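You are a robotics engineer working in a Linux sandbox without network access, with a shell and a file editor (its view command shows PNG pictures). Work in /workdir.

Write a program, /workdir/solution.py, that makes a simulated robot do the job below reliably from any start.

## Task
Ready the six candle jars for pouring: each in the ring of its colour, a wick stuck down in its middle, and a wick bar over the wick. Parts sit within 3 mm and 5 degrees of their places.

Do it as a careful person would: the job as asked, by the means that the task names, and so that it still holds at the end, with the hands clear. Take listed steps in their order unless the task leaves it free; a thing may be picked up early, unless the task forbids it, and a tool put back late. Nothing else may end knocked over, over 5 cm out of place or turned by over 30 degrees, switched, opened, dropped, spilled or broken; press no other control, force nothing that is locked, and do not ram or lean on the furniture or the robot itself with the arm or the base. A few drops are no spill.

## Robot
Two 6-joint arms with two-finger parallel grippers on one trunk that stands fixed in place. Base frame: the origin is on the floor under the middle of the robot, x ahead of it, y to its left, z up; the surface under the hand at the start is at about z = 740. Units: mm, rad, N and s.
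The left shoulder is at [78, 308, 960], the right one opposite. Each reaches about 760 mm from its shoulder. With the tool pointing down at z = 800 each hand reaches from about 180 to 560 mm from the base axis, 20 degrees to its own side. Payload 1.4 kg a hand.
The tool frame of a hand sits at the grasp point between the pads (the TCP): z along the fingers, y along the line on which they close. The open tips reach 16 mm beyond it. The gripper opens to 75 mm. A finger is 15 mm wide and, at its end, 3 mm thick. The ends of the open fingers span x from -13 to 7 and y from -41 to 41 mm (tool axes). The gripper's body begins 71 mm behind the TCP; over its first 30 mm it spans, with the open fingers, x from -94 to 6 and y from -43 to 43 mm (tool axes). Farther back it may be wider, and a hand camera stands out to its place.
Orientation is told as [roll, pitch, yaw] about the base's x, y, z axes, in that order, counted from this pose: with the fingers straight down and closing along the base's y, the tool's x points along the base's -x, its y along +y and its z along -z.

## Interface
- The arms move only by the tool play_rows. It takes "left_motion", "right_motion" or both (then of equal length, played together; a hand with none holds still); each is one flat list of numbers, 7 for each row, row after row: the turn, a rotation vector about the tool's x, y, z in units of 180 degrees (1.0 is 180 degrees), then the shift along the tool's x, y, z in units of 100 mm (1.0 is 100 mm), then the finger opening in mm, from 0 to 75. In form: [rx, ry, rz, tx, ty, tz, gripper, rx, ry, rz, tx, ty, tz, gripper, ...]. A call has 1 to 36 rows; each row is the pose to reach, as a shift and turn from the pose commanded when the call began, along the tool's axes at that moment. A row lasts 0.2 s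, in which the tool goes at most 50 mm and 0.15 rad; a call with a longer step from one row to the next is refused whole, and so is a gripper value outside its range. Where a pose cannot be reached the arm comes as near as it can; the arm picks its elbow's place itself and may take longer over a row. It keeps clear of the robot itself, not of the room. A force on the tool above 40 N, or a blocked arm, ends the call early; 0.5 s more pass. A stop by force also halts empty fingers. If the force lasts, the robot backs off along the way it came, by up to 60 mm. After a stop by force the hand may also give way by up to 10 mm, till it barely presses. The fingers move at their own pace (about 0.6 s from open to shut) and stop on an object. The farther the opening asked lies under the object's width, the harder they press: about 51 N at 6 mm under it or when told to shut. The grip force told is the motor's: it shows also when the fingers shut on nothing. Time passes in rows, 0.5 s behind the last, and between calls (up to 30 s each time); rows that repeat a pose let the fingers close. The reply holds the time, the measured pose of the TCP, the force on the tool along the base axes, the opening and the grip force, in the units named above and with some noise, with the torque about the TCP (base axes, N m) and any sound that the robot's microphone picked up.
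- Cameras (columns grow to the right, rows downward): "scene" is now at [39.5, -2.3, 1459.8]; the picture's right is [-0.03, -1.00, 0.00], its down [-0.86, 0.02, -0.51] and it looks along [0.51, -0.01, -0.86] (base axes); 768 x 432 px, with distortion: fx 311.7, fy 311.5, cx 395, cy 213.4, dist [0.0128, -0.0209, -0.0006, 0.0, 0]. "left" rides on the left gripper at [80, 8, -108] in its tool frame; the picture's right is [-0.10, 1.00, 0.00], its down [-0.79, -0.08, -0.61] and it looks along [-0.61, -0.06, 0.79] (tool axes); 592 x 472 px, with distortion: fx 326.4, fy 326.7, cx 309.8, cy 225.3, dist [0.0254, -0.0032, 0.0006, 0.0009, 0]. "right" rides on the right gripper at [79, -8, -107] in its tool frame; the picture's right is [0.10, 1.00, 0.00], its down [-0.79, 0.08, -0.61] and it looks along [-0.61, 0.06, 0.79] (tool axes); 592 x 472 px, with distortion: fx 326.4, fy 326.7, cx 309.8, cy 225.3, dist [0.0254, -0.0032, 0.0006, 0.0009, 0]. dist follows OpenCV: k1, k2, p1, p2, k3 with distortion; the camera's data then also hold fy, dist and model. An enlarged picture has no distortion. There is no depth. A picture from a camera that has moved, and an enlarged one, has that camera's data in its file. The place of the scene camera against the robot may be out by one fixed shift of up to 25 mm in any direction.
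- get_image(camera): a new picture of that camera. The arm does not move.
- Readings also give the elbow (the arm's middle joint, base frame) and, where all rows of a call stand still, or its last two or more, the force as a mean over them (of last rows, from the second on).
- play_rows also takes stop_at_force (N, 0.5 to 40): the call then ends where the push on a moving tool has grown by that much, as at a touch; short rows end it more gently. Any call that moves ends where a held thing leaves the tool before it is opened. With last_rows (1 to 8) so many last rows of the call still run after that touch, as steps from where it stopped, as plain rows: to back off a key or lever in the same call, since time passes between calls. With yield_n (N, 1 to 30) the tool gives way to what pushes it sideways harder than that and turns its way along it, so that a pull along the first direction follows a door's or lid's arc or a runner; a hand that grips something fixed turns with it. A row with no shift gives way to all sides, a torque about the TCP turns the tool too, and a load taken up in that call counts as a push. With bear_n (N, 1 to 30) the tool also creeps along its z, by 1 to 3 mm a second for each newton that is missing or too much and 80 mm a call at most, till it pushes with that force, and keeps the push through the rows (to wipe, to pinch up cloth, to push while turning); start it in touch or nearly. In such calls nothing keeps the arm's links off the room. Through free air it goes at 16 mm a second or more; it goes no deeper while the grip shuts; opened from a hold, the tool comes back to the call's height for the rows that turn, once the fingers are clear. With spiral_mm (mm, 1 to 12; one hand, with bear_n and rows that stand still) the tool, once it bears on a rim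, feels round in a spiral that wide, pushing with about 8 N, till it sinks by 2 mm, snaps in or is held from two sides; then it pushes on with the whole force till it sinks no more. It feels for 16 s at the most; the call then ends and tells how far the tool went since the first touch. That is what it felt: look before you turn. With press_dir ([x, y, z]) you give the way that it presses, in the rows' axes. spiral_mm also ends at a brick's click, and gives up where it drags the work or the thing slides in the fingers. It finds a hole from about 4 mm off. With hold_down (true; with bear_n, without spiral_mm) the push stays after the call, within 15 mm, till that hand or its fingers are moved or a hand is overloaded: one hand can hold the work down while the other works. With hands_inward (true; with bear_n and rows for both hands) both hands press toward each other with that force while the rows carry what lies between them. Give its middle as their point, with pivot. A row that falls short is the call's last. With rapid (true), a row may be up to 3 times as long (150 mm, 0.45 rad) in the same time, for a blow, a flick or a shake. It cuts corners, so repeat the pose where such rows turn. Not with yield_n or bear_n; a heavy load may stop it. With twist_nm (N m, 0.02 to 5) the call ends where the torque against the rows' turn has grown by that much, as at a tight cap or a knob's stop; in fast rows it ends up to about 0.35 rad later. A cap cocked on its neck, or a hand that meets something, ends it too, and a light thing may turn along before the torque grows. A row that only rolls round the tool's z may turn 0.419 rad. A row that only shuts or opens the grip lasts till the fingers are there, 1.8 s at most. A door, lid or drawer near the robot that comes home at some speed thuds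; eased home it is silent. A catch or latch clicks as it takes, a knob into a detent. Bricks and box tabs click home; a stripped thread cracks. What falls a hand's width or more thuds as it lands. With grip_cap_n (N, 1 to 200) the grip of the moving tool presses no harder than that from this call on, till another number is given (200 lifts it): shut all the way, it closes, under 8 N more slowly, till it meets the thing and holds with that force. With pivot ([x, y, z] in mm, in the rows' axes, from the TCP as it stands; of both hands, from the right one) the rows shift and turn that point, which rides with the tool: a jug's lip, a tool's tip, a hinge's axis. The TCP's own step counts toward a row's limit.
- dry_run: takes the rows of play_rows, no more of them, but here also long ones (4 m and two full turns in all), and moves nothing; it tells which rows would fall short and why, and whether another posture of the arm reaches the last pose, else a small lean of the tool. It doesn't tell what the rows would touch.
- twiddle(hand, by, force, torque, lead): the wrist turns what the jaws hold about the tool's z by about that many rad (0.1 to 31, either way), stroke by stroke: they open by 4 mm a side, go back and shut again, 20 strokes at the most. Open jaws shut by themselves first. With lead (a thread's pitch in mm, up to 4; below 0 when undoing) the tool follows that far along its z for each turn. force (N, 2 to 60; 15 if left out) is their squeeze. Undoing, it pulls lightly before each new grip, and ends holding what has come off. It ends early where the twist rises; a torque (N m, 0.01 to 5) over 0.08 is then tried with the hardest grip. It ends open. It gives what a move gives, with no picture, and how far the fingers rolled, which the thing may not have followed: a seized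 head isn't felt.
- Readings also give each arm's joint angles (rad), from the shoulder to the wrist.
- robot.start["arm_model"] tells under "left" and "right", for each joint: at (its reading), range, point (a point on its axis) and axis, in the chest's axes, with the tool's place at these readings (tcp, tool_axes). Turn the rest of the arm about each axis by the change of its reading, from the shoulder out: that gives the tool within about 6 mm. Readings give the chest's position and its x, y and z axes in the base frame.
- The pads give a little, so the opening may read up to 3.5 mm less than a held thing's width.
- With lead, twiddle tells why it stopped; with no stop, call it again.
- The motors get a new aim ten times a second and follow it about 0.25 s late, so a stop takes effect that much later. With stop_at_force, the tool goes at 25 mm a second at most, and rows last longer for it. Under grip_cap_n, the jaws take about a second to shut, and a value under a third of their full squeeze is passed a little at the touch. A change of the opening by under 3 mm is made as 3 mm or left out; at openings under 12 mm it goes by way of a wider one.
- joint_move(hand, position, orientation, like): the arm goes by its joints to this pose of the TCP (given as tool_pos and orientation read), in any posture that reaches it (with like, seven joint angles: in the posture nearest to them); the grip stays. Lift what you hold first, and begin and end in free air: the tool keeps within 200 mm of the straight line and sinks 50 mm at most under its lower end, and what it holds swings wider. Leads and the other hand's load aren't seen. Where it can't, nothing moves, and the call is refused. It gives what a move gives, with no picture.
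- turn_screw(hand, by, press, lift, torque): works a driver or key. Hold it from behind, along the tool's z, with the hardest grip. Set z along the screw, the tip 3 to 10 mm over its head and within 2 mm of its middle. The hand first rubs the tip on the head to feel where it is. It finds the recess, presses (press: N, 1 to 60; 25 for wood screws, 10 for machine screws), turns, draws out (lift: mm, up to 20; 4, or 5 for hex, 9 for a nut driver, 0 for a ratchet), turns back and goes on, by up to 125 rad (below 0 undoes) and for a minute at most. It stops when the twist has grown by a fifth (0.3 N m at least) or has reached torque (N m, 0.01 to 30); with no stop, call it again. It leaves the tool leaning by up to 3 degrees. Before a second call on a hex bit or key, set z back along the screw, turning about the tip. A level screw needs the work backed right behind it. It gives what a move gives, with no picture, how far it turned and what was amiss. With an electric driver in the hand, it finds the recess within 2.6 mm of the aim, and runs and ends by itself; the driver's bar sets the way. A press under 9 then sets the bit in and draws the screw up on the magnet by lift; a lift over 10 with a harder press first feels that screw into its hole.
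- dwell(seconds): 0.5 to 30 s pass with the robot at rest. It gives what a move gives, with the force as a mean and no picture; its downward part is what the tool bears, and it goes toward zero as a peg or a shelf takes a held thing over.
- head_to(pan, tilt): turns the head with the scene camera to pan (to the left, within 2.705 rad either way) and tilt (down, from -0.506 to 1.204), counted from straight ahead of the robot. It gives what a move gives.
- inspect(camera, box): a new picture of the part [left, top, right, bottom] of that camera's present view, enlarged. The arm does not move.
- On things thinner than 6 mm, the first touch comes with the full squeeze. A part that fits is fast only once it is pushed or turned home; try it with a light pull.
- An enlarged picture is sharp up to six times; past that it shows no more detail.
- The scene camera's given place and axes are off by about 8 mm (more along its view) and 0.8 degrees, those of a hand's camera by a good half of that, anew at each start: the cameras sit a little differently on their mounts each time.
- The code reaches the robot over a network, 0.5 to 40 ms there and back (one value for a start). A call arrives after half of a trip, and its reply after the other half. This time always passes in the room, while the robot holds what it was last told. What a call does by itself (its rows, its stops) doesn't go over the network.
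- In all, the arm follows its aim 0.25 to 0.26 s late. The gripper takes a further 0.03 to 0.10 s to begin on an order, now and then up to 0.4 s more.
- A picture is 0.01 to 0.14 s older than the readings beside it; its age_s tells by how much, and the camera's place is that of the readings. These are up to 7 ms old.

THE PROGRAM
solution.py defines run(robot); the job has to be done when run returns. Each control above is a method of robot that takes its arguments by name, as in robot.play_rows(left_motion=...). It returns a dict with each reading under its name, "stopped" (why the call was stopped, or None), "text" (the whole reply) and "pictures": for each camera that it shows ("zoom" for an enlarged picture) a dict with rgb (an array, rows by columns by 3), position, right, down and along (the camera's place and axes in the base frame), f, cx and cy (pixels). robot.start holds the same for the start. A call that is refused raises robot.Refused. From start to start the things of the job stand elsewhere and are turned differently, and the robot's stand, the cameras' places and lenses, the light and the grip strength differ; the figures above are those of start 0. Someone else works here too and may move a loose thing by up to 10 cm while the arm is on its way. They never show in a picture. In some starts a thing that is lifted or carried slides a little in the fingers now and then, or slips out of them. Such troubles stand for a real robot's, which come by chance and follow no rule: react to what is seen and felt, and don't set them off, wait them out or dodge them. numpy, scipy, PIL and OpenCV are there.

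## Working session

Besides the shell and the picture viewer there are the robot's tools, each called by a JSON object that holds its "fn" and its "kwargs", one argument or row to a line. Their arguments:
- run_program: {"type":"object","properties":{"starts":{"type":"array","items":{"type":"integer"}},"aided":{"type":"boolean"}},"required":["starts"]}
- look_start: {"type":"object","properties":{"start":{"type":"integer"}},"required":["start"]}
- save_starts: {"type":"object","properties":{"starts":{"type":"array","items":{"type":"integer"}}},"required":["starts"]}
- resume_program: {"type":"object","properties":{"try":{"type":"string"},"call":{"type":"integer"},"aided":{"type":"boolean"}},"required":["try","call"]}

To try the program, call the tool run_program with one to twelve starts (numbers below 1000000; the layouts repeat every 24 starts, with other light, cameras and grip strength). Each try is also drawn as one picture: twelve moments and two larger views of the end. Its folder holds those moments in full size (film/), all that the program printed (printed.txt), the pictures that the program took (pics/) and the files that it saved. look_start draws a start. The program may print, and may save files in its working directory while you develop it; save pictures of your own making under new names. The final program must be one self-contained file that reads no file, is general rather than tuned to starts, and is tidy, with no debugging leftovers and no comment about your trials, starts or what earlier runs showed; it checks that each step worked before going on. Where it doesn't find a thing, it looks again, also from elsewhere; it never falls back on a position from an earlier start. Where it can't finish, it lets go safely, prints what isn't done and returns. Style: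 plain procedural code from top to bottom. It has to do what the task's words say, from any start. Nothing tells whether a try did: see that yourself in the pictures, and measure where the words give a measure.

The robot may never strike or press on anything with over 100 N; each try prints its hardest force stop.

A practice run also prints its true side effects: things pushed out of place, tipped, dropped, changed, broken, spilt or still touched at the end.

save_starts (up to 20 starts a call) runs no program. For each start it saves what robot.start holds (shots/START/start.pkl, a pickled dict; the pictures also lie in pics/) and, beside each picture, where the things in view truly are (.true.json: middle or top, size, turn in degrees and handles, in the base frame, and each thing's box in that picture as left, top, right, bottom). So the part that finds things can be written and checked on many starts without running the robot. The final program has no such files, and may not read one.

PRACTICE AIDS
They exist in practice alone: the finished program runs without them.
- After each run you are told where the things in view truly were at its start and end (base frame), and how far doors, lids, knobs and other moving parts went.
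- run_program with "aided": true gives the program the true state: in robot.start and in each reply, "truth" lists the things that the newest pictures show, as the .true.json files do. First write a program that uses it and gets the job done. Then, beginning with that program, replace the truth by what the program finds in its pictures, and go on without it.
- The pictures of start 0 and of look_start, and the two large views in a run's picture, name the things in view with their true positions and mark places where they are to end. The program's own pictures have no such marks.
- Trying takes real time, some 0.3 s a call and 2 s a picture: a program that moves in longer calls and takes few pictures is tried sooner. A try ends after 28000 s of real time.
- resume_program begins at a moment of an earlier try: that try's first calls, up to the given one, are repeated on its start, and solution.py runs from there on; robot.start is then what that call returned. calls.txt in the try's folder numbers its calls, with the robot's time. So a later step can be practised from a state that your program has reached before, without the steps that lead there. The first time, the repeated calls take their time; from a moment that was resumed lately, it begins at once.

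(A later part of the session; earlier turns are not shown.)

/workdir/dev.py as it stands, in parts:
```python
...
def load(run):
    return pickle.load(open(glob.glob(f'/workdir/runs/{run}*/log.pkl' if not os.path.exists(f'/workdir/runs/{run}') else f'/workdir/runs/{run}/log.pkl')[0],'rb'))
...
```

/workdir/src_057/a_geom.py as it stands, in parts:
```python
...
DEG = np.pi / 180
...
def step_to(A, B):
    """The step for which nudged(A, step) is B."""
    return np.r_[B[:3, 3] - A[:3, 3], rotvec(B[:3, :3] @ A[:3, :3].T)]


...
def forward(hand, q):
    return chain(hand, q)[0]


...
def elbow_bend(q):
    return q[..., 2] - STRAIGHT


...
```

{"fn": "run_program", "kwargs": {
  "starts": [96,97,98,99,100,101,102,103,104,105,106,107],
  "aided": false
}}

```text
start 96: the program ran to its end; ended at 1328 s after 982 calls; force stops 1, the hardest at 40 N; side effects: none; picture: runs/057_start96/film.png
truly, at the start (base frame, mm): candle jar middle [517.0, 211.0, 770.0], turned -45.0 degrees; tabbed wick middle [377.0, -306.0, 789.0], turned -108.0 degrees; wick bar middle [559.0, -293.0, 747.0], turned 13.0 degrees; candle jar middle [303.0, -108.0, 770.0], turned 122.0 degrees; tabbed wick middle [359.0, -363.0, 789.0], turned -108.0 degrees; wick bar middle [562.0, -372.0, 747.0], turned 5.0 degrees; candle jar middle [685.0, 166.0, 770.0], turned -120.0 degrees; tabbed wick middle [340.0, -420.0, 789.0], turned -108.0 degrees; wick bar middle [663.0, -318.0, 747.0], turned -85.0 degrees; candle jar middle [578.0, 342.0, 770.0], turned -28.0 degrees; tabbed wick middle [434.0, -324.0, 789.0], turned -108.0 degrees; wick bar middle [560.0, -430.0, 747.0], turned 10.0 degrees; candle jar middle [350.0, 404.0, 770.0], turned -88.0 degrees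; tabbed wick middle [416.0, -381.0, 789.0], turned -108.0 degrees; wick bar middle [656.0, -503.0, 747.0], turned -13.0 degrees; candle jar middle [402.0, 80.0, 770.0], turned 150.0 degrees
truly, at the end (base frame, mm): candle jar middle [566.0, -110.0, 782.0], turned -87.0 degrees; tabbed wick middle [474.0, -202.0, 802.0], turned -94.0 degrees; wick bar middle [566.0, -19.0, 815.0], turned 89.0 degrees; candle jar middle [565.0, -203.0, 782.0], turned 94.0 degrees; tabbed wick middle [476.0, -110.0, 802.0], turned -44.0 degrees; wick bar middle [566.0, -109.0, 815.0], turned 90.0 degrees; candle jar middle [473.0, -202.0, 782.0], turned -157.0 degrees; tabbed wick middle [566.0, -203.0, 802.0], turned -76.0 degrees; wick bar middle [476.0, -110.0, 815.0], turned 88.0 degrees; candle jar middle [567.0, -19.0, 782.0], turned -64.0 degrees; tabbed wick middle [474.0, -19.0, 802.0], turned -71.0 degrees; wick bar middle [566.0, -202.0, 815.0], turned 90.0 degrees; candle jar middle [475.0, -19.0, 782.0], turned -142.0 degrees; tabbed wick middle [566.0, -110.0, 802.0], turned -75.0 degrees; wick bar middle [474.0, -19.0, 815.0], turned 90.0 degrees; candle jar middle [475.0, -110.0, 782.0], turned 125.0 degrees
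Setback: stopped in row 1 (right hand): the force on the tool passed its limit at 40 N (the readings are from after the stop); the commanded pose is now the measured one.

start 97: the program ran to its end; ended at 1694 s after 1262 calls; force stops 0; side effects: none; picture: runs/057_start97/film.png
truly, at the start (base frame, mm): candle jar middle [377.0, 417.0, 770.0], turned 139.0 degrees; tabbed wick middle [415.0, -225.0, 789.0], turned -104.0 degrees; wick bar middle [698.0, -96.0, 747.0], turned 92.0 degrees; candle jar middle [529.0, 289.0, 770.0], turned -10.0 degrees; tabbed wick middle [400.0, -284.0, 789.0], turned -104.0 degrees; wick bar middle [657.0, -237.0, 747.0], turned 137.0 degrees; candle jar middle [614.0, 201.0, 770.0], turned -56.0 degrees; tabbed wick middle [386.0, -342.0, 789.0], turned -104.0 degrees; wick bar middle [589.0, -311.0, 747.0], turned -9.0 degrees; candle jar middle [500.0, 462.0, 770.0], turned 94.0 degrees; tabbed wick middle [473.0, -240.0, 789.0], turned -104.0 degrees; wick bar middle [707.0, -319.0, 747.0], turned -27.0 degrees; candle jar middle [623.0, 329.0, 770.0], turned 147.0 degrees; tabbed wick middle [458.0, -298.0, 789.0], turned -104.0 degrees; wick bar middle [571.0, -372.0, 747.0], turned 30.0 degrees; candle jar middle [312.0, 291.0, 770.0], turned -55.0 degrees
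truly, at the end (base frame, mm): candle jar middle [475.0, 82.0, 782.0], turned 94.0 degrees; tabbed wick middle [564.0, 81.0, 802.0], turned -77.0 degrees; wick bar middle [475.0, -102.0, 815.0], turned 90.0 degrees; candle jar middle [474.0, -11.0, 782.0], turned -45.0 degrees; tabbed wick middle [476.0, -102.0, 802.0], turned -106.0 degrees; wick bar middle [567.0, 82.0, 815.0], turned 90.0 degrees; candle jar middle [565.0, 82.0, 782.0], turned -74.0 degrees; tabbed wick middle [565.0, -103.0, 802.0], turned -76.0 degrees; wick bar middle [567.0, -11.0, 815.0], turned 91.0 degrees; candle jar middle [475.0, -101.0, 782.0], turned 32.0 degrees; tabbed wick middle [473.0, -11.0, 802.0], turned -71.0 degrees; wick bar middle [475.0, -10.0, 815.0], turned 90.0 degrees; candle jar middle [567.0, -10.0, 782.0], turned 115.0 degrees; tabbed wick middle [474.0, 82.0, 802.0], turned -62.0 degrees; wick bar middle [474.0, 82.0, 815.0], turned 91.0 degrees; candle jar middle [567.0, -102.0, 782.0], turned -100.0 degrees

start 98: the program ran to its end; ended at 2013 s after 1441 calls; force stops 1, the hardest at 40 N; side effects: none; picture: runs/057_start98/film.png
truly, at the start (base frame, mm): candle jar middle [728.0, 355.0, 770.0], turned 6.0 degrees; tabbed wick middle [324.0, -126.0, 789.0], turned -67.0 degrees; wick bar middle [539.0, -123.0, 747.0], turned 4.0 degrees; candle jar middle [338.0, 301.0, 770.0], turned 117.0 degrees; tabbed wick middle [348.0, -181.0, 789.0], turned -67.0 degrees; wick bar middle [616.0, -125.0, 747.0], turned -101.0 degrees; candle jar middle [328.0, 182.0, 770.0], turned -166.0 degrees; tabbed wick middle [372.0, -236.0, 789.0], turned -67.0 degrees; wick bar middle [552.0, -237.0, 747.0], turned 18.0 degrees;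 candle jar middle [628.0, 404.0, 770.0], turned -118.0 degrees; tabbed wick middle [379.0, -102.0, 789.0], turned -67.0 degrees; wick bar middle [702.0, -222.0, 747.0], turned -156.0 degrees; candle jar middle [526.0, 295.0, 770.0], turned -35.0 degrees; tabbed wick middle [403.0, -158.0, 789.0], turned -67.0 degrees; wick bar middle [517.0, -340.0, 747.0], turned -157.0 degrees; candle jar middle [501.0, 490.0, 770.0], turned 169.0 degrees
truly, at the end (base frame, mm): candle jar middle [475.0, 182.0, 782.0], turned -14.0 degrees; tabbed wick middle [566.0, 181.0, 802.0], turned -22.0 degrees; wick bar middle [567.0, 90.0, 815.0], turned -90.0 degrees; candle jar middle [474.0, 89.0, 782.0], turned 119.0 degrees; tabbed wick middle [567.0, 89.0, 802.0], turned -41.0 degrees; wick bar middle [473.0, -4.0, 815.0], turned -90.0 degrees; candle jar middle [566.0, 183.0, 782.0], turned -156.0 degrees; tabbed wick middle [474.0, -3.0, 802.0], turned -41.0 degrees; wick bar middle [566.0, -3.0, 815.0], turned 90.0 degrees; candle jar middle [474.0, -3.0, 782.0], turned -163.0 degrees; tabbed wick middle [476.0, 182.0, 802.0], turned -29.0 degrees; wick bar middle [474.0, 88.0, 815.0], turned -90.0 degrees; candle jar middle [566.0, 90.0, 782.0], turned -56.0 degrees; tabbed wick middle [565.0, -2.0, 802.0], turned -43.0 degrees; wick bar middle [566.0, 182.0, 815.0], turned 90.0 degrees; candle jar middle [565.0, -2.0, 782.0], turned 115.0 degrees
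Setback: the wick is not seen in its jar.
Setback: stopped in row 1 (left hand): the force on the tool passed its limit at 40 N (the readings are from after the stop); the commanded pose is now the measured one.
Setback: stopped in row 9 (right hand): the arm was blocked; the commanded pose is now the measured one.
Setback: stopped in row 9 (right hand): the arm was blocked; the commanded pose is now the measured one.

start 99: the program ran to its end; ended at 1286 s after 944 calls; force stops 0; side effects: none; picture: runs/057_start99/film.png
truly, at the start (base frame, mm): candle jar middle [319.0, 328.0, 770.0], turned -21.0 degrees; tabbed wick middle [345.0, -209.0, 789.0], turned -109.0 degrees; wick bar middle [600.0, -210.0, 747.0], turned -5.0 degrees; candle jar middle [355.0, 40.0, 770.0], turned -156.0 degrees; tabbed wick middle [326.0, -266.0, 789.0], turned -109.0 degrees; wick bar middle [568.0, -252.0, 747.0], turned -1.0 degrees; candle jar middle [493.0, 372.0, 770.0], turned -174.0 degrees; tabbed wick middle [306.0, -323.0, 789.0], turned -109.0 degrees; wick bar middle [521.0, -307.0, 747.0], turned 15.0 degrees; candle jar middle [505.0, 233.0, 770.0], turned -49.0 degrees; tabbed wick middle [402.0, -229.0, 789.0], turned -109.0 degrees; wick bar middle [504.0, -383.0, 747.0], turned -24.0 degrees; candle jar middle [728.0, 324.0, 770.0], turned -63.0 degrees; tabbed wick middle [383.0, -286.0, 789.0], turned -109.0 degrees; wick bar middle [674.0, -332.0, 747.0], turned -17.0 degrees; candle jar middle [635.0, 302.0, 770.0], turned 92.0 degrees
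truly, at the end (base frame, mm): candle jar middle [566.0, -10.0, 782.0], turned -91.0 degrees; tabbed wick middle [567.0, 82.0, 802.0], turned -72.0 degrees; wick bar middle [473.0, -11.0, 815.0], turned 90.0 degrees; candle jar middle [567.0, -102.0, 782.0], turned 177.0 degrees; tabbed wick middle [473.0, -11.0, 802.0], turned -83.0 degrees; wick bar middle [568.0, -10.0, 815.0], turned 90.0 degrees; candle jar middle [474.0, -103.0, 782.0], turned 122.0 degrees; tabbed wick middle [475.0, -104.0, 802.0], turned -78.0 degrees; wick bar middle [475.0, -103.0, 815.0], turned 90.0 degrees; candle jar middle [566.0, 82.0, 782.0], turned -64.0 degrees; tabbed wick middle [566.0, -9.0, 802.0], turned -91.0 degrees; wick bar middle [566.0, 83.0, 815.0], turned -90.0 degrees; candle jar middle [475.0, 82.0, 782.0], turned -76.0 degrees; tabbed wick middle [566.0, -103.0, 802.0], turned -91.0 degrees; wick bar middle [475.0, 81.0, 815.0], turned 90.0 degrees; candle jar middle [473.0, -11.0, 782.0], turned 57.0 degrees
Setback: the jar is not where it was.

start 100: the program ran to its end; ended at 2287 s after 1643 calls; force stops 1, the hardest at 40 N; side effects: none; picture: runs/057_start100/film.png
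truly, at the start (base frame, mm): candle jar middle [723.0, 372.0, 770.0], turned 60.0 degrees; tabbed wick middle [362.0, -225.0, 789.0], turned -89.0 degrees; wick bar middle [711.0, -236.0, 747.0], turned -124.0 degrees; candle jar middle [486.0, 209.0, 770.0], turned 137.0 degrees; tabbed wick middle [363.0, -285.0, 789.0], turned -89.0 degrees; candle jar middle [499.0, 343.0, 770.0], turned -127.0 degrees; tabbed wick middle [364.0, -345.0, 789.0], turned -89.0 degrees; wick bar middle [525.0, -372.0, 747.0], turned -3.0 degrees; candle jar middle [672.0, 211.0, 770.0], turned -167.0 degrees; tabbed wick middle [422.0, -224.0, 789.0], turned -89.0 degrees; wick bar middle [640.0, -387.0, 747.0], turned 13.0 degrees; candle jar middle [625.0, 381.0, 770.0], turned -15.0 degrees; tabbed wick middle [423.0, -284.0, 789.0], turned -89.0 degrees; wick bar middle [552.0, -474.0, 747.0], turned -26.0 degrees; candle jar middle [399.0, 116.0, 770.0], turned 30.0 degrees; tabbed wick middle [424.0, -344.0, 789.0], turned -89.0 degrees
truly, at the end (base frame, mm): candle jar middle [523.0, 32.0, 782.0], turned 24.0 degrees; tabbed wick middle [618.0, 30.0, 802.0], turned -59.0 degrees; wick bar middle [525.0, -62.0, 815.0], turned -90.0 degrees; candle jar middle [524.0, -61.0, 782.0], turned 111.0 degrees; tabbed wick middle [523.0, -61.0, 802.0], turned -51.0 degrees; wick bar middle [614.0, -152.0, 815.0], turned 90.0 degrees; candle jar middle [617.0, 32.0, 782.0], turned -159.0 degrees; tabbed wick middle [523.0, -154.0, 802.0], turned -48.0 degrees; wick bar middle [617.0, 31.0, 815.0], turned -87.0 degrees; candle jar middle [524.0, -153.0, 782.0], turned 146.0 degrees; tabbed wick middle [522.0, 32.0, 802.0], turned -64.0 degrees; wick bar middle [524.0, 32.0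, 815.0], turned 92.0 degrees; candle jar middle [616.0, -60.0, 782.0], turned -44.0 degrees; tabbed wick middle [615.0, -152.0, 802.0], turned -76.0 degrees; wick bar middle [617.0, -61.0, 815.0], turned 90.0 degrees; candle jar middle [615.0, -152.0, 782.0], turned -5.0 degrees
Setback: the fingers do not get down to the wick.
Setback: stopped in row 9 (left hand): the arm was blocked; the commanded pose is now the measured one.
Setback: stopped in row 9 (right hand): the arm was blocked; the commanded pose is now the measured one.
Setback: stopped in row 9 (right hand): the arm was blocked; the commanded pose is now the measured one.
Setback: stopped in row 9 (left hand): the arm was blocked; the commanded pose is now the measured one.
Setback: stopped in row 9 (left hand): the arm was blocked; the commanded pose is now the measured one.
Setback: stopped in row 9 (right hand): the arm was blocked; the commanded pose is now the measured one.
Setback: stopped in row 1 (left hand): the force on the tool passed its limit at 40 N (the readings are from after the stop); the commanded pose is now the measured one.

start 101: the program ran to its end; ended at 1403 s after 1054 calls; force stops 0; side effects: none; picture: runs/057_start101/film.png
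truly, at the start (base frame, mm): candle jar middle [417.0, 259.0, 770.0], turned 14.0 degrees; tabbed wick middle [311.0, -139.0, 789.0], turned -80.0 degrees; wick bar middle [568.0, -164.0, 747.0], turned 9.0 degrees; candle jar middle [344.0, 58.0, 770.0], turned 66.0 degrees; tabbed wick middle [322.0, -198.0, 789.0], turned -80.0 degrees; wick bar middle [518.0, -234.0, 747.0], turned -1.0 degrees; candle jar middle [536.0, 276.0, 770.0], turned -102.0 degrees; tabbed wick middle [333.0, -257.0, 789.0], turned -80.0 degrees; wick bar middle [667.0, -207.0, 747.0], turned 77.0 degrees; candle jar middle [627.0, 261.0, 770.0], turned -118.0 degrees; tabbed wick middle [370.0, -128.0, 789.0], turned -80.0 degrees; wick bar middle [701.0, -300.0, 747.0], turned -17.0 degrees; candle jar middle [585.0, 403.0, 770.0], turned -76.0 degrees; tabbed wick middle [381.0, -187.0, 789.0], turned -80.0 degrees; wick bar middle [491.0, -386.0, 747.0], turned -9.0 degrees; candle jar middle [320.0, 288.0, 770.0], turned 149.0 degrees
truly, at the end (base frame, mm): candle jar middle [475.0, 131.0, 782.0], turned -2.0 degrees; tabbed wick middle [475.0, 130.0, 802.0], turned -41.0 degrees; wick bar middle [564.0, 40.0, 815.0], turned 90.0 degrees; candle jar middle [566.0, -52.0, 782.0], turned 39.0 degrees; tabbed wick middle [565.0, 38.0, 802.0], turned -45.0 degrees; wick bar middle [566.0, -52.0, 815.0], turned 90.0 degrees; candle jar middle [567.0, 131.0, 782.0], turned -118.0 degrees; tabbed wick middle [473.0, 39.0, 802.0], turned -45.0 degrees; wick bar middle [474.0, 131.0, 815.0], turned 89.0 degrees; candle jar middle [475.0, -52.0, 782.0], turned -155.0 degrees; tabbed wick middle [567.0, 130.0, 802.0], turned -42.0 degrees; wick bar middle [473.0, 39.0, 815.0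], turned 89.0 degrees; candle jar middle [565.0, 40.0, 782.0], turned -117.0 degrees; tabbed wick middle [474.0, -53.0, 802.0], turned -66.0 degrees; wick bar middle [567.0, 131.0, 815.0], turned 90.0 degrees; candle jar middle [474.0, 39.0, 782.0], turned 120.0 degrees

start 102: the program ran to its end; ended at 1768 s after 1248 calls; force stops 0; side effects: none; picture: runs/057_start102/film.png
truly, at the start (base frame, mm): candle jar middle [509.0, 299.0, 770.0], turned 146.0 degrees; tabbed wick middle [364.0, -241.0, 789.0], turned -92.0 degrees; wick bar middle [578.0, -259.0, 747.0], turned 5.0 degrees; candle jar middle [735.0, 323.0, 770.0], turned -135.0 degrees; tabbed wick middle [362.0, -301.0, 789.0], turned -92.0 degrees; wick bar middle [691.0, -278.0, 747.0], turned 14.0 degrees; candle jar middle [630.0, 272.0, 770.0], turned -39.0 degrees; tabbed wick middle [360.0, -361.0, 789.0], turned -92.0 degrees; wick bar middle [667.0, -341.0, 747.0], turned -25.0 degrees; candle jar middle [600.0, 176.0, 770.0], turned -33.0 degrees; tabbed wick middle [424.0, -243.0, 789.0], turned -92.0 degrees; wick bar middle [517.0, -373.0, 747.0], turned 1.0 degrees; candle jar middle [395.0, 103.0, 770.0], turned -11.0 degrees; tabbed wick middle [422.0, -303.0, 789.0], turned -92.0 degrees; wick bar middle [575.0, -429.0, 747.0], turned -11.0 degrees; candle jar middle [698.0, 158.0, 770.0], turned -70.0 degrees
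truly, at the end (base frame, mm): candle jar middle [524.0, 32.0, 782.0], turned 115.0 degrees; tabbed wick middle [622.0, 30.0, 802.0], turned -54.0 degrees; wick bar middle [578.0, -259.0, 747.0], turned 5.0 degrees; candle jar middle [524.0, -61.0, 782.0], turned -145.0 degrees; tabbed wick middle [616.0, -152.0, 802.0], turned -79.0 degrees; wick bar middle [370.0, 14.0, 747.0], turned 140.0 degrees; candle jar middle [524.0, -153.0, 782.0], turned -82.0 degrees; tabbed wick middle [524.0, -60.0, 802.0], turned -50.0 degrees; wick bar middle [667.0, -341.0, 747.0], turned -25.0 degrees; candle jar middle [617.0, 31.0, 782.0], turned -47.0 degrees; tabbed wick middle [523.0, -152.0, 802.0], turned -82.0 degrees; wick bar middle [517.0, -373.0, 747.0], turned 1.0 degrees; candle jar middle [615.0, -60.0, 782.0], turned -41.0 degrees; tabbed wick middle [616.0, -60.0, 802.0], turned -68.0 degrees; wick bar middle [575.0, -429.0, 747.0], turned -11.0 degrees; candle jar middle [617.0, -153.0, 782.0], turned -143.0 degrees
Setback: the fingers do not get down to the jar.
Setback: stopped in row 9 (left hand): the arm was blocked; the commanded pose is now the measured one.
Setback: stopped in row 9 (right hand): the arm was blocked; the commanded pose is now the measured one.
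Setback: stopped in row 9 (left hand): the arm was blocked; the commanded pose is now the measured one.
Setback: stopped in row 9 (left hand): the arm was blocked; the commanded pose is now the measured one.
Setback: the bar is not seen at its place.
Setback: the bar is not seen at its place.
Setback: stopped in row 9 (left hand): the arm was blocked; the commanded pose is now the measured one.
Setback: stopped in row 9 (right hand): the arm was blocked; the commanded pose is now the measured one.
Setback: stopped in row 9 (right hand): the arm was blocked; the commanded pose is now the measured one.
Setback: stopped in row 9 (left hand): the arm was blocked; the commanded pose is now the measured one.
Setback: stopped in row 9 (left hand): the arm was blocked; the commanded pose is now the measured one.
Setback: stopped in row 9 (right hand): the arm was blocked; the commanded pose is now the measured one.
Setback: stopped in row 9 (left hand): the arm was blocked; the commanded pose is now the measured one.
Not done: the wick of ring 1.
Not done: the bar of ring 1.
Not done: the bar of ring 2.
Not done: the bar of ring 3.
Not done: the bar of ring 4.
Not done: the bar of ring 5.
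Not done: the bar of ring 6.

start 103: the program ran to its end; ended at 1600 s after 1183 calls; force stops 2, the hardest at 40 N; side effects: none; picture: runs/057_start103/film.png
truly, at the start (base frame, mm): candle jar middle [484.0, 341.0, 770.0], turned -21.0 degrees; tabbed wick middle [317.0, -314.0, 789.0], turned -62.0 degrees; wick bar middle [655.0, -245.0, 747.0], turned 67.0 degrees; candle jar middle [343.0, -86.0, 770.0], turned 168.0 degrees; tabbed wick middle [346.0, -367.0, 789.0], turned -62.0 degrees; wick bar middle [623.0, -328.0, 747.0], turned 3.0 degrees; candle jar middle [331.0, 228.0, 770.0], turned 113.0 degrees; tabbed wick middle [374.0, -420.0, 789.0], turned -62.0 degrees; wick bar middle [621.0, -405.0, 747.0], turned -14.0 degrees; candle jar middle [574.0, 190.0, 770.0], turned -110.0 degrees; tabbed wick middle [370.0, -285.0, 789.0], turned -62.0 degrees; wick bar middle [715.0, -415.0, 747.0], turned 22.0 degrees; candle jar middle [444.0, 196.0, 770.0], turned 40.0 degrees; tabbed wick middle [399.0, -338.0, 789.0], turned -62.0 degrees; wick bar middle [548.0, -536.0, 747.0], turned -85.0 degrees; candle jar middle [717.0, 336.0, 770.0], turned -58.0 degrees
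truly, at the end (base frame, mm): candle jar middle [474.0, -18.0, 782.0], turned -65.0 degrees; tabbed wick middle [472.0, -202.0, 802.0], turned -45.0 degrees; wick bar middle [474.0, -111.0, 815.0], turned 90.0 degrees; candle jar middle [566.0, -202.0, 782.0], turned 140.0 degrees; tabbed wick middle [474.0, -18.0, 802.0], turned -10.0 degrees; wick bar middle [565.0, -18.0, 815.0], turned 93.0 degrees; candle jar middle [566.0, -18.0, 782.0], turned 79.0 degrees; tabbed wick middle [565.0, -111.0, 802.0], turned -19.0 degrees; wick bar middle [566.0, -110.0, 815.0], turned 90.0 degrees; candle jar middle [473.0, -203.0, 782.0], turned -148.0 degrees; tabbed wick middle [474.0, -110.0, 802.0], turned -37.0 degrees; wick bar middle [472.0, -203.0, 815.0], turned 90.0 degrees; candle jar middle [567.0, -110.0, 782.0], turned 8.0 degrees; tabbed wick middle [565.0, -201.0, 802.0], turned -45.0 degrees; wick bar middle [567.0, -202.0, 815.0], turned 89.0 degrees; candle jar middle [474.0, -111.0, 782.0], turned -77.0 degrees
Setback: the jar is not seen in its ring.
Setback: the jar is not seen in its ring.
Setback: the bar is not seen at its place.
Setback: stopped in row 23 (right hand): the force on the tool passed its limit at 40 N (the readings are from after the stop); the commanded pose is now the measured one.
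Setback: stopped in row 7 (right hand): the force on the tool passed its limit at 40 N (the readings are from after the stop); the commanded pose is now the measured one.

start 104: the program ran to its end; ended at 1500 s after 1115 calls; force stops 0; side effects: none; picture: runs/057_start104/film.png
truly, at the start (base frame, mm): candle jar middle [350.0, 164.0, 770.0], turned 35.0 degrees; tabbed wick middle [366.0, -114.0, 789.0], turned -91.0 degrees; wick bar middle [626.0, -79.0, 747.0], turned 3.0 degrees; candle jar middle [731.0, 427.0, 770.0], turned 100.0 degrees; tabbed wick middle [364.0, -174.0, 789.0], turned -91.0 degrees; wick bar middle [539.0, -140.0, 747.0], turned -170.0 degrees; candle jar middle [448.0, 484.0, 770.0], turned -110.0 degrees; tabbed wick middle [363.0, -234.0, 789.0], turned -91.0 degrees; wick bar middle [515.0, -251.0, 747.0], turned -22.0 degrees; candle jar middle [675.0, 289.0, 770.0], turned 66.0 degrees; tabbed wick middle [426.0, -115.0, 789.0], turned -91.0 degrees; wick bar middle [652.0, -249.0, 747.0], turned -9.0 degrees; candle jar middle [315.0, 335.0, 770.0], turned -158.0 degrees; tabbed wick middle [424.0, -175.0, 789.0], turned -91.0 degrees; wick bar middle [548.0, -318.0, 747.0], turned 157.0 degrees; candle jar middle [615.0, 397.0, 770.0], turned 128.0 degrees
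truly, at the end (base frame, mm): candle jar middle [566.0, 89.0, 782.0], turned 51.0 degrees; tabbed wick middle [565.0, 182.0, 802.0], turned -49.0 degrees; wick bar middle [565.0, 182.0, 815.0], turned -90.0 degrees; candle jar middle [475.0, 90.0, 782.0], turned 79.0 degrees; tabbed wick middle [566.0, 90.0, 802.0], turned -61.0 degrees; wick bar middle [565.0, 89.0, 815.0], turned -91.0 degrees; candle jar middle [565.0, 182.0, 782.0], turned -147.0 degrees; tabbed wick middle [473.0, -2.0, 802.0], turned -69.0 degrees; wick bar middle [475.0, 90.0, 815.0], turned 90.0 degrees; candle jar middle [474.0, -1.0, 782.0], turned 18.0 degrees; tabbed wick middle [566.0, -2.0, 802.0], turned -87.0 degrees; wick bar middle [566.0, -1.0, 815.0], turned 90.0 degrees; candle jar middle [475.0, 182.0, 782.0], turned 179.0 degrees; tabbed wick middle [474.0, 181.0, 802.0], turned -55.0 degrees; wick bar middle [473.0, 182.0, 815.0], turned -90.0 degrees; candle jar middle [566.0, -2.0, 782.0], turned 74.0 degrees

start 105: the program ran to its end; ended at 1723 s after 1275 calls; force stops 1, the hardest at 40 N; side effects: none; picture: runs/057_start105/film.png
truly, at the start (base frame, mm): candle jar middle [380.0, 272.0, 770.0], turned 101.0 degrees; tabbed wick middle [439.0, -115.0, 789.0], turned -121.0 degrees; wick bar middle [628.0, -88.0, 747.0], turned 42.0 degrees; candle jar middle [312.0, 118.0, 770.0], turned 101.0 degrees; tabbed wick middle [408.0, -166.0, 789.0], turned -121.0 degrees; wick bar middle [620.0, -157.0, 747.0], turned -1.0 degrees; candle jar middle [503.0, 349.0, 770.0], turned 170.0 degrees; tabbed wick middle [377.0, -217.0, 789.0], turned -121.0 degrees; wick bar middle [622.0, -194.0, 747.0], turned -3.0 degrees; tabbed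 wick middle [490.0, -146.0, 789.0], turned -121.0 degrees; wick bar middle [630.0, -238.0, 747.0], turned 7.0 degrees; candle jar middle [375.0, 499.0, 770.0], turned -124.0 degrees; tabbed wick middle [459.0, -197.0, 789.0], turned -121.0 degrees; wick bar middle [597.0, -299.0, 747.0], turned 1.0 degrees; candle jar middle [663.0, 488.0, 770.0], turned 28.0 degrees; tabbed wick middle [428.0, -249.0, 789.0], turned -121.0 degrees
truly, at the end (base frame, mm): candle jar middle [473.0, 182.0, 782.0], turned 90.0 degrees; tabbed wick middle [565.0, 182.0, 802.0], turned -89.0 degrees; wick bar middle [567.0, -2.0, 815.0], turned 91.0 degrees; candle jar middle [566.0, -2.0, 782.0], turned 77.0 degrees; tabbed wick middle [566.0, 90.0, 802.0], turned -94.0 degrees; wick bar middle [475.0, -2.0, 815.0], turned 90.0 degrees; candle jar middle [566.0, 182.0, 782.0], turned 151.0 degrees; tabbed wick middle [474.0, 183.0, 802.0], turned -81.0 degrees; wick bar middle [475.0, 91.0, 815.0], turned 91.0 degrees; candle jar middle [474.0, -3.0, 782.0], turned 63.0 degrees; tabbed wick middle [475.0, 91.0, 802.0], turned -98.0 degrees; wick bar middle [566.0, 90.0, 815.0], turned 88.0 degrees; candle jar middle [566.0, 90.0, 782.0], turned 180.0 degrees; tabbed wick middle [475.0, -2.0, 802.0], turned -102.0 degrees; wick bar middle [473.0, 183.0, 815.0], turned 90.0 degrees; candle jar middle [475.0, 90.0, 782.0], turned -1.0 degrees
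Setback: stopped in row 1 (left hand): the force on the tool passed its limit at 40 N (the readings are from after the stop); the commanded pose is now the measured one.
Setback: stopped in row 9 (left hand): the arm was blocked; the commanded pose is now the measured one.

start 106: the program ran to its end; ended at 1362 s after 1044 calls; force stops 1, the hardest at 40 N; side effects: none; picture: runs/057_start106/film.png
truly, at the start (base frame, mm): candle jar middle [528.0, 159.0, 770.0], turned 23.0 degrees; tabbed wick middle [325.0, -295.0, 789.0], turned -73.0 degrees; wick bar middle [639.0, -246.0, 747.0], turned -16.0 degrees; candle jar middle [365.0, 152.0, 770.0], turned -115.0 degrees; tabbed wick middle [343.0, -352.0, 789.0], turned -73.0 degrees; wick bar middle [554.0, -318.0, 747.0], turned 24.0 degrees; candle jar middle [457.0, 342.0, 770.0], turned 58.0 degrees; tabbed wick middle [361.0, -410.0, 789.0], turned -73.0 degrees; wick bar middle [755.0, -323.0, 747.0], turned 3.0 degrees; tabbed wick middle [383.0, -277.0, 789.0], turned -73.0 degrees; wick bar middle [556.0, -377.0, 747.0], turned 168.0 degrees; candle jar middle [265.0, 284.0, 770.0], turned -94.0 degrees; tabbed wick middle [400.0, -335.0, 789.0], turned -73.0 degrees; wick bar middle [459.0, -496.0, 747.0], turned 30.0 degrees; candle jar middle [351.0, 27.0, 770.0], turned -114.0 degrees; tabbed wick middle [418.0, -392.0, 789.0], turned -73.0 degrees
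truly, at the end (base frame, mm): candle jar middle [473.0, 32.0, 782.0], turned 6.0 degrees; tabbed wick middle [473.0, -61.0, 802.0], turned -43.0 degrees; wick bar middle [474.0, 31.0, 815.0], turned 90.0 degrees; candle jar middle [566.0, -152.0, 782.0], turned -155.0 degrees; tabbed wick middle [565.0, -151.0, 802.0], turned -44.0 degrees; wick bar middle [564.0, -152.0, 815.0], turned 93.0 degrees; candle jar middle [566.0, 32.0, 782.0], turned 23.0 degrees; tabbed wick middle [566.0, 32.0, 802.0], turned -16.0 degrees; wick bar middle [473.0, -153.0, 815.0], turned 91.0 degrees; candle jar middle [474.0, -153.0, 782.0], turned -94.0 degrees; tabbed wick middle [475.0, -151.0, 802.0], turned -54.0 degrees; wick bar middle [566.0, 32.0, 815.0], turned -90.0 degrees; candle jar middle [565.0, -60.0, 782.0], turned -142.0 degrees; tabbed wick middle [474.0, 32.0, 802.0], turned -29.0 degrees; wick bar middle [473.0, -61.0, 815.0], turned 90.0 degrees; candle jar middle [473.0, -60.0, 782.0], turned -132.0 degrees
Setback: stopped in row 1 (right hand): the force on the tool passed its limit at 40 N (the readings are from after the stop); the commanded pose is now the measured one.

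start 107: the program ran to its end; ended at 1335 s after 1000 calls; force stops 1, the hardest at 40 N; side effects: none; picture: runs/057_start107/film.png
truly, at the start (base frame, mm): candle jar middle [539.0, 214.0, 770.0], turned 8.0 degrees; tabbed wick middle [307.0, -359.0, 789.0], turned -62.0 degrees; wick bar middle [605.0, -281.0, 747.0], turned 17.0 degrees; candle jar middle [269.0, -62.0, 770.0], turned 53.0 degrees; tabbed wick middle [335.0, -412.0, 789.0], turned -62.0 degrees; wick bar middle [573.0, -361.0, 747.0], turned 36.0 degrees; candle jar middle [423.0, 101.0, 770.0], turned 62.0 degrees; tabbed wick middle [363.0, -466.0, 789.0], turned -62.0 degrees; wick bar middle [674.0, -386.0, 747.0], turned -129.0 degrees; candle jar middle [560.0, 113.0, 770.0], turned -16.0 degrees; tabbed wick middle [360.0, -331.0, 789.0], turned -62.0 degrees; wick bar middle [584.0, -446.0, 747.0], turned 11.0 degrees; candle jar middle [477.0, 406.0, 770.0], turned 146.0 degrees; tabbed wick middle [388.0, -385.0, 789.0], turned -62.0 degrees; wick bar middle [634.0, -489.0, 747.0], turned 4.0 degrees; candle jar middle [290.0, 178.0, 770.0], turned 40.0 degrees
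truly, at the end (base frame, mm): candle jar middle [565.0, -110.0, 782.0], turned -37.0 degrees; tabbed wick middle [565.0, -201.0, 802.0], turned -27.0 degrees; wick bar middle [475.0, -111.0, 815.0], turned 90.0 degrees; candle jar middle [565.0, -202.0, 782.0], turned -16.0 degrees; tabbed wick middle [473.0, -18.0, 802.0], turned 4.0 degrees; wick bar middle [566.0, -202.0, 815.0], turned 91.0 degrees; candle jar middle [566.0, -18.0, 782.0], turned 43.0 degrees; tabbed wick middle [474.0, -201.0, 802.0], turned -5.0 degrees; wick bar middle [473.0, -202.0, 815.0], turned -89.0 degrees; candle jar middle [474.0, -202.0, 782.0], turned -26.0 degrees; tabbed wick middle [474.0, -110.0, 802.0], turned -30.0 degrees; wick bar middle [565.0, -110.0, 815.0], turned 90.0 degrees; candle jar middle [473.0, -18.0, 782.0], turned 86.0 degrees; tabbed wick middle [565.0, -111.0, 802.0], turned -28.0 degrees; wick bar middle [565.0, -19.0, 815.0], turned 90.0 degrees; candle jar middle [474.0, -110.0, 782.0], turned 2.0 degrees
Setback: the bar is not seen at its place.
Setback: the bar is not seen at its place.
Setback: stopped in row 1 (right hand): the force on the tool passed its limit at 40 N (the readings are from after the stop); the commanded pose is now the measured one.
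```

```bash
cd /workdir; ls runs/057_start102 | head; head -c 1500 runs/057_start102/calls.txt; echo; grep -n -B7 -A6 "blocked" runs/057_start102/calls.txt | cut -c1-260 | head -90
```

```text
calls.txt
film
film.png
pics
printed.txt
solution.py
1 0.8 s joint_move
2 2.6 s play_rows
3 3.4 s joint_move
4 5.7 s play_rows
5 6.7 s head_to
6 6.7 s get_image
7 7.2 s inspect
8 11.6 s play_rows
9 12.6 s dwell
10 12.6 s get_image
11 15.1 s play_rows
12 16.1 s dwell
13 16.1 s get_image
14 18.1 s play_rows
15 19.1 s dwell
16 19.1 s get_image
17 21.8 s play_rows
18 22.8 s dwell
19 22.8 s get_image
20 25.8 s play_rows
21 26.8 s dwell
22 26.8 s get_image
23 29.0 s play_rows
24 30.0 s dwell
25 30.0 s get_image
26 32.5 s play_rows
27 33.5 s dwell
28 33.5 s get_image
29 36.7 s play_rows
30 37.7 s dwell
31 37.7 s get_image
32 39.8 s play_rows
33 40.8 s dwell
34 40.8 s get_image
35 43.0 s play_rows
36 44.0 s dwell
37 44.0 s get_image
38 47.8 s play_rows
39 51.6 s play_rows
40 52.6 s dwell
41 52.6 s get_image
42 54.8 s play_rows
43 55.8 s dwell
44 55.8 s get_image
45 58.8 s play_rows
46 59.8 s dwell
47 59.8 s get_image
48 61.6 s play_rows
49 62.7 s dwell
50 62.7 s get_image
51 65.1 s play_rows
52 66.1 s dwell
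53 66.1 s get_image
54 68.3 s play_rows
55 69.3 s dwell
56 69.3 s get_image
57 71.4 s play_rows
58 72.4 s dwell
59 72.4 s get_image
60 75.8 s play_rows
61 76.8 s dwell
62 76.8 s get_image
63 80.0 s play_rows
64 81.0 s dwell
65 81.0 s get_image
66 82.9 s play_rows
67 83.9 s dwell
68 83.9 s get_image
69 87.9 s play_rows
70 88.2 s inspect
71 88.2 s inspect
72 88.3 s inspect
73 90.8 s inspect
74 91.0 s inspect
75 91.1 s inspect
76 91.2 s inspect
77 91.4 s inspect
78 91.5 s inspect
79 92.6 s inspect
80 92.7 s inspect
81 92.8 s inspect
82
```

View /workdir/runs/057_start102/film.png

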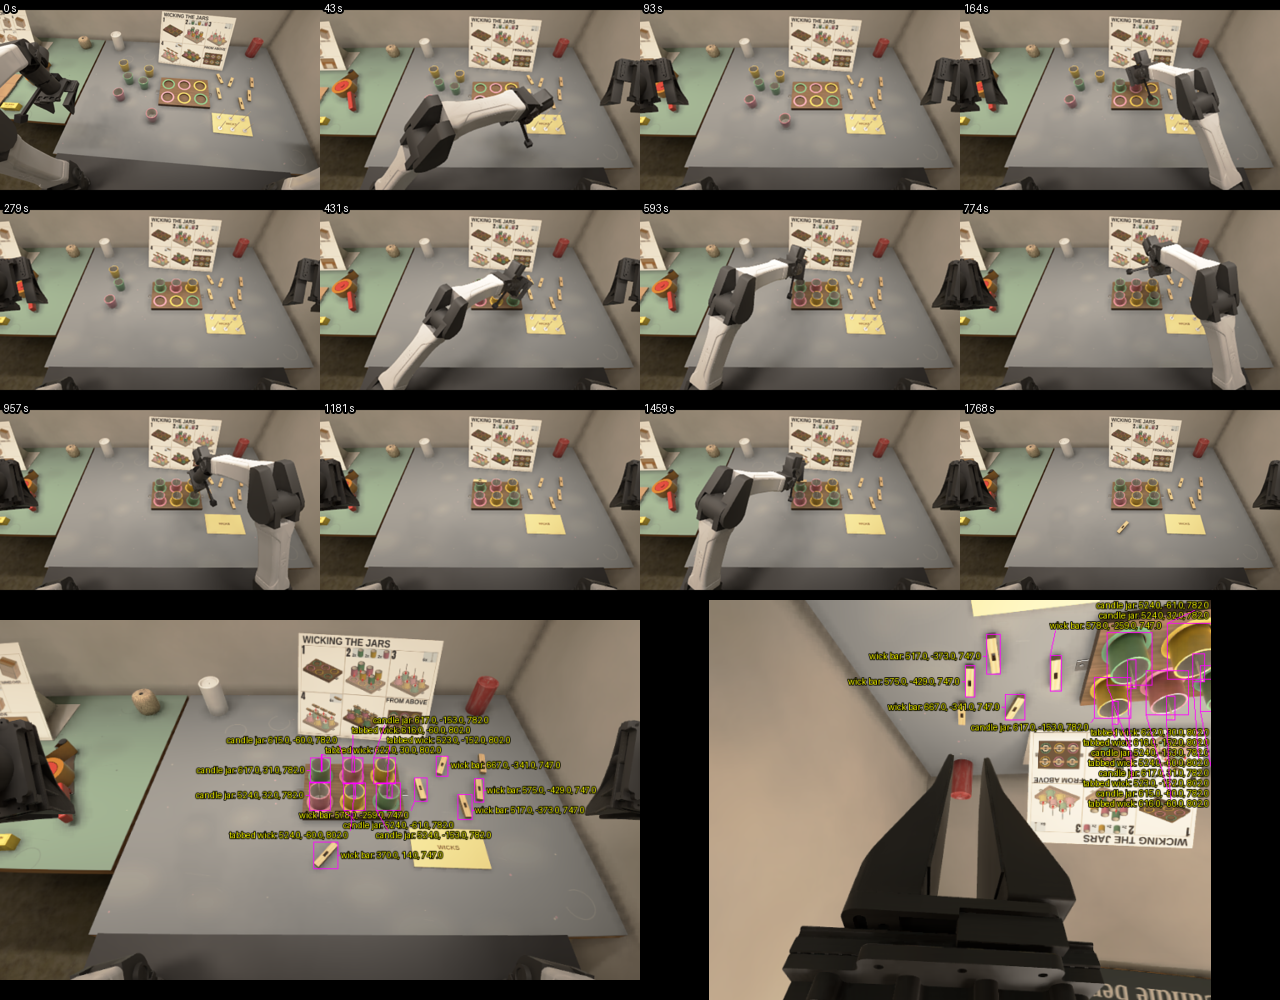

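```bash
cd /workdir && cat > t121.py <<'EOF'
from dev import *
np.set_printoptions(precision=3,suppress=True,linewidth=220,sign=' ',floatmode='fixed')
rows=[]
for run in sorted(glob.glob('runs/04[589]_*')+glob.glob('runs/05[1-6]_*')):
    try: L=load(run[5:])
    except Exception: continue
    for e in L:
        if e[0]!='play': continue
        hand,t,cmd,q=e[1:5]
        d=step_to(forward(hand,q),forward(hand,cmd)); p,a=np.linalg.norm(d[:3]),np.linalg.norm(d[3:])
        if a>0.2 or (e[7] and 'blocked' in e[7]):
            if e[7] and 'blocked' not in e[7]: continue
            rows.append((run[5:],t,p,a,e[7] and e[7][:18],cmd-q,elbow_bend(q)/DEG,np.arccos(-forward(hand,q)[2,2])/DEG,e[5]))
pickle.dump(rows,open('rows121.pkl','wb'))
B=[r for r in rows if r[4]]; N=[r for r in rows if not r[4]]
print(len(B),len(N))
for r in B[:40]: print('B %s %d pos %.0f ang %.3f %s %s bend %d tilt %d %s'%r)
for key in (2,3):
    for r in sorted(N,key=lambda r:-r[key])[:12]: print('N %s %d pos %.0f ang %.3f %s %s bend %d tilt %d %s'%r)
    print()
EOF
python3 t121.py; grep -n "MOST_LEAD =" src_05*/d_arm.py src_049/*.py
```

```text
8 617
B 045_start22 458 pos 127 ang 0.373 stopped in row 9 ( [-0.002  0.104  0.064  0.205 -0.003  0.005] bend 50 tilt 42 [ 0.700  1.400  1.200]
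B 049_start20 1660 pos 103 ang 0.038 stopped in row 15  [-0.092  0.219 -0.047 -0.163  0.020  0.054] bend 48 tilt 20 [-3.200  3.300 -3.100]
B 049_start20 1717 pos 79 ang 0.016 stopped in row 15  [-0.066  0.197 -0.091 -0.087  0.038  0.056] bend 47 tilt 28 [ 5.300 -4.700  1.400]
B 052_start4 181 pos 131 ang 0.376 stopped in row 9 ( [ 0.003  0.113  0.065  0.198  0.000 -0.001] bend 44 tilt 42 [-0.600  0.700  0.200]
B 052_start4 298 pos 133 ang 0.378 stopped in row 9 ( [-0.002  0.111  0.076  0.191  0.003  0.003] bend 42 tilt 42 [-1.300  0.400  0.900]
B 052_start4 405 pos 132 ang 0.379 stopped in row 9 ( [ 0.001  0.112  0.069  0.198 -0.001  0.002] bend 44 tilt 42 [-0.700  0.900  0.800]
B 052_start4 500 pos 133 ang 0.387 stopped in row 9 ( [ 0.001  0.113  0.067  0.208  0.000  0.002] bend 45 tilt 42 [ 0.200  0.800  1.100]
B 056_start92 481 pos 117 ang 0.332 stopped in row 9 ( [ 0.001  0.109  0.061  0.162  0.004 -0.003] bend 47 tilt 37 [ 2.200 -0.700  0.700]
N 056_start92 990 pos 109 ang 0.301 None [ 0.000  0.110  0.061  0.131  0.009 -0.005] bend 52 tilt 35 [-1.900 -1.300 16.400]
N 056_start92 1099 pos 109 ang 0.302 None [ 0.000  0.109  0.062  0.131  0.009 -0.006] bend 52 tilt 34 [-3.300 -2.800 15.000]
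N 056_start89 1062 pos 109 ang 0.305 None [ 0.002  0.102  0.061  0.143  0.003  0.001] bend 51 tilt 38 [ 1.400 -0.700 13.700]
N 055_start56 950 pos 108 ang 0.294 None [ 0.002  0.099  0.079  0.116  0.004 -0.000] bend 44 tilt 34 [-1.300  0.800 13.900]
N 056_start92 550 pos 107 ang 0.300 None [-0.000  0.107  0.058  0.135  0.011 -0.005] bend 53 tilt 35 [  2.100   0.800  15.500]
N 056_start89 587 pos 107 ang 0.303 None [ 0.001  0.099  0.058  0.145  0.002  0.001] bend 52 tilt 38 [ 2.400 -1.500 14.400]
N 056_start85 607 pos 107 ang 0.298 None [-0.000  0.102  0.076  0.120 -0.009  0.006] bend 40 tilt 31 [  1.000   1.300  15.000]
N 056_start87 427 pos 107 ang 0.306 None [-0.001  0.114  0.057  0.135  0.010  0.001] bend 48 tilt 31 [ 1.300 -1.500 15.800]
N 056_start85 1242 pos 106 ang 0.297 None [ 0.002  0.106  0.069  0.122 -0.009 -0.000] bend 41 tilt 31 [-4.000 -2.500 14.300]
N 056_start84 1208 pos 106 ang 0.301 None [-0.001  0.102  0.064  0.135 -0.005  0.002] bend 44 tilt 33 [-0.100 -0.200 14.400]
N 056_start95 1397 pos 106 ang 0.304 None [ 0.001  0.113  0.055  0.136 -0.005 -0.002] bend 41 tilt 31 [  2.700   0.600  16.500]
N 056_start86 1173 pos 106 ang 0.299 None [-0.002  0.102  0.070  0.127 -0.005  0.002] bend 44 tilt 32 [  1.600   0.100  15.600]

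N 056_start84 567 pos 104 ang 0.307 None [ 0.001  0.110  0.057  0.140 -0.000  0.002] bend 59 tilt 31 [ 2.300 -1.000 16.200]
N 056_start87 427 pos 107 ang 0.306 None [-0.001  0.114  0.057  0.135  0.010  0.001] bend 48 tilt 31 [ 1.300 -1.500 15.800]
N 056_start89 1062 pos 109 ang 0.305 None [ 0.002  0.102  0.061  0.143  0.003  0.001] bend 51 tilt 38 [ 1.400 -0.700 13.700]
N 056_start93 905 pos 100 ang 0.305 None [ 0.001  0.107  0.054  0.144 -0.001 -0.002] bend 50 tilt 29 [-2.200  1.200 15.100]
N 056_start95 1397 pos 106 ang 0.304 None [ 0.001  0.113  0.055  0.136 -0.005 -0.002] bend 41 tilt 31 [  2.700   0.600  16.500]
N 056_start88 951 pos 99 ang 0.303 None [-0.001  0.097  0.059  0.146  0.015 -0.008] bend 53 tilt 30 [ 3.200 -2.300 15.400]
N 056_start89 587 pos 107 ang 0.303 None [ 0.001  0.099  0.058  0.145  0.002  0.001] bend 52 tilt 38 [ 2.400 -1.500 14.400]
N 056_start92 1099 pos 109 ang 0.302 None [ 0.000  0.109  0.062  0.131  0.009 -0.006] bend 52 tilt 34 [-3.300 -2.800 15.000]
N 056_start94 1101 pos 105 ang 0.302 None [-0.002  0.111  0.060  0.131  0.007 -0.002] bend 49 tilt 31 [ 1.100 -0.300 16.000]
N 055_start56 829 pos 100 ang 0.302 None [-0.003  0.109  0.027  0.166 -0.006  0.004] bend 49 tilt 36 [  0.900   0.500  10.700]
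N 056_start92 990 pos 109 ang 0.301 None [ 0.000  0.110  0.061  0.131  0.009 -0.005] bend 52 tilt 35 [-1.900 -1.300 16.400]
N 056_start94 573 pos 105 ang 0.301 None [-0.002  0.107  0.063  0.131  0.007  0.001] bend 48 tilt 31 [-1.500  0.400 15.800]

src_053/d_arm.py:13:MOST_LEAD = 0.25  # a tool that is commanded to pitch farther ahead of where it is counts as blocked
src_056/d_arm.py:13:MOST_LEAD = 0.29  # a tool that is commanded to pitch farther ahead of where it is counts as blocked
src_057/d_arm.py:13:MOST_LEAD = 0.29  # a tool that is commanded to pitch farther ahead of where it is counts as blocked
```

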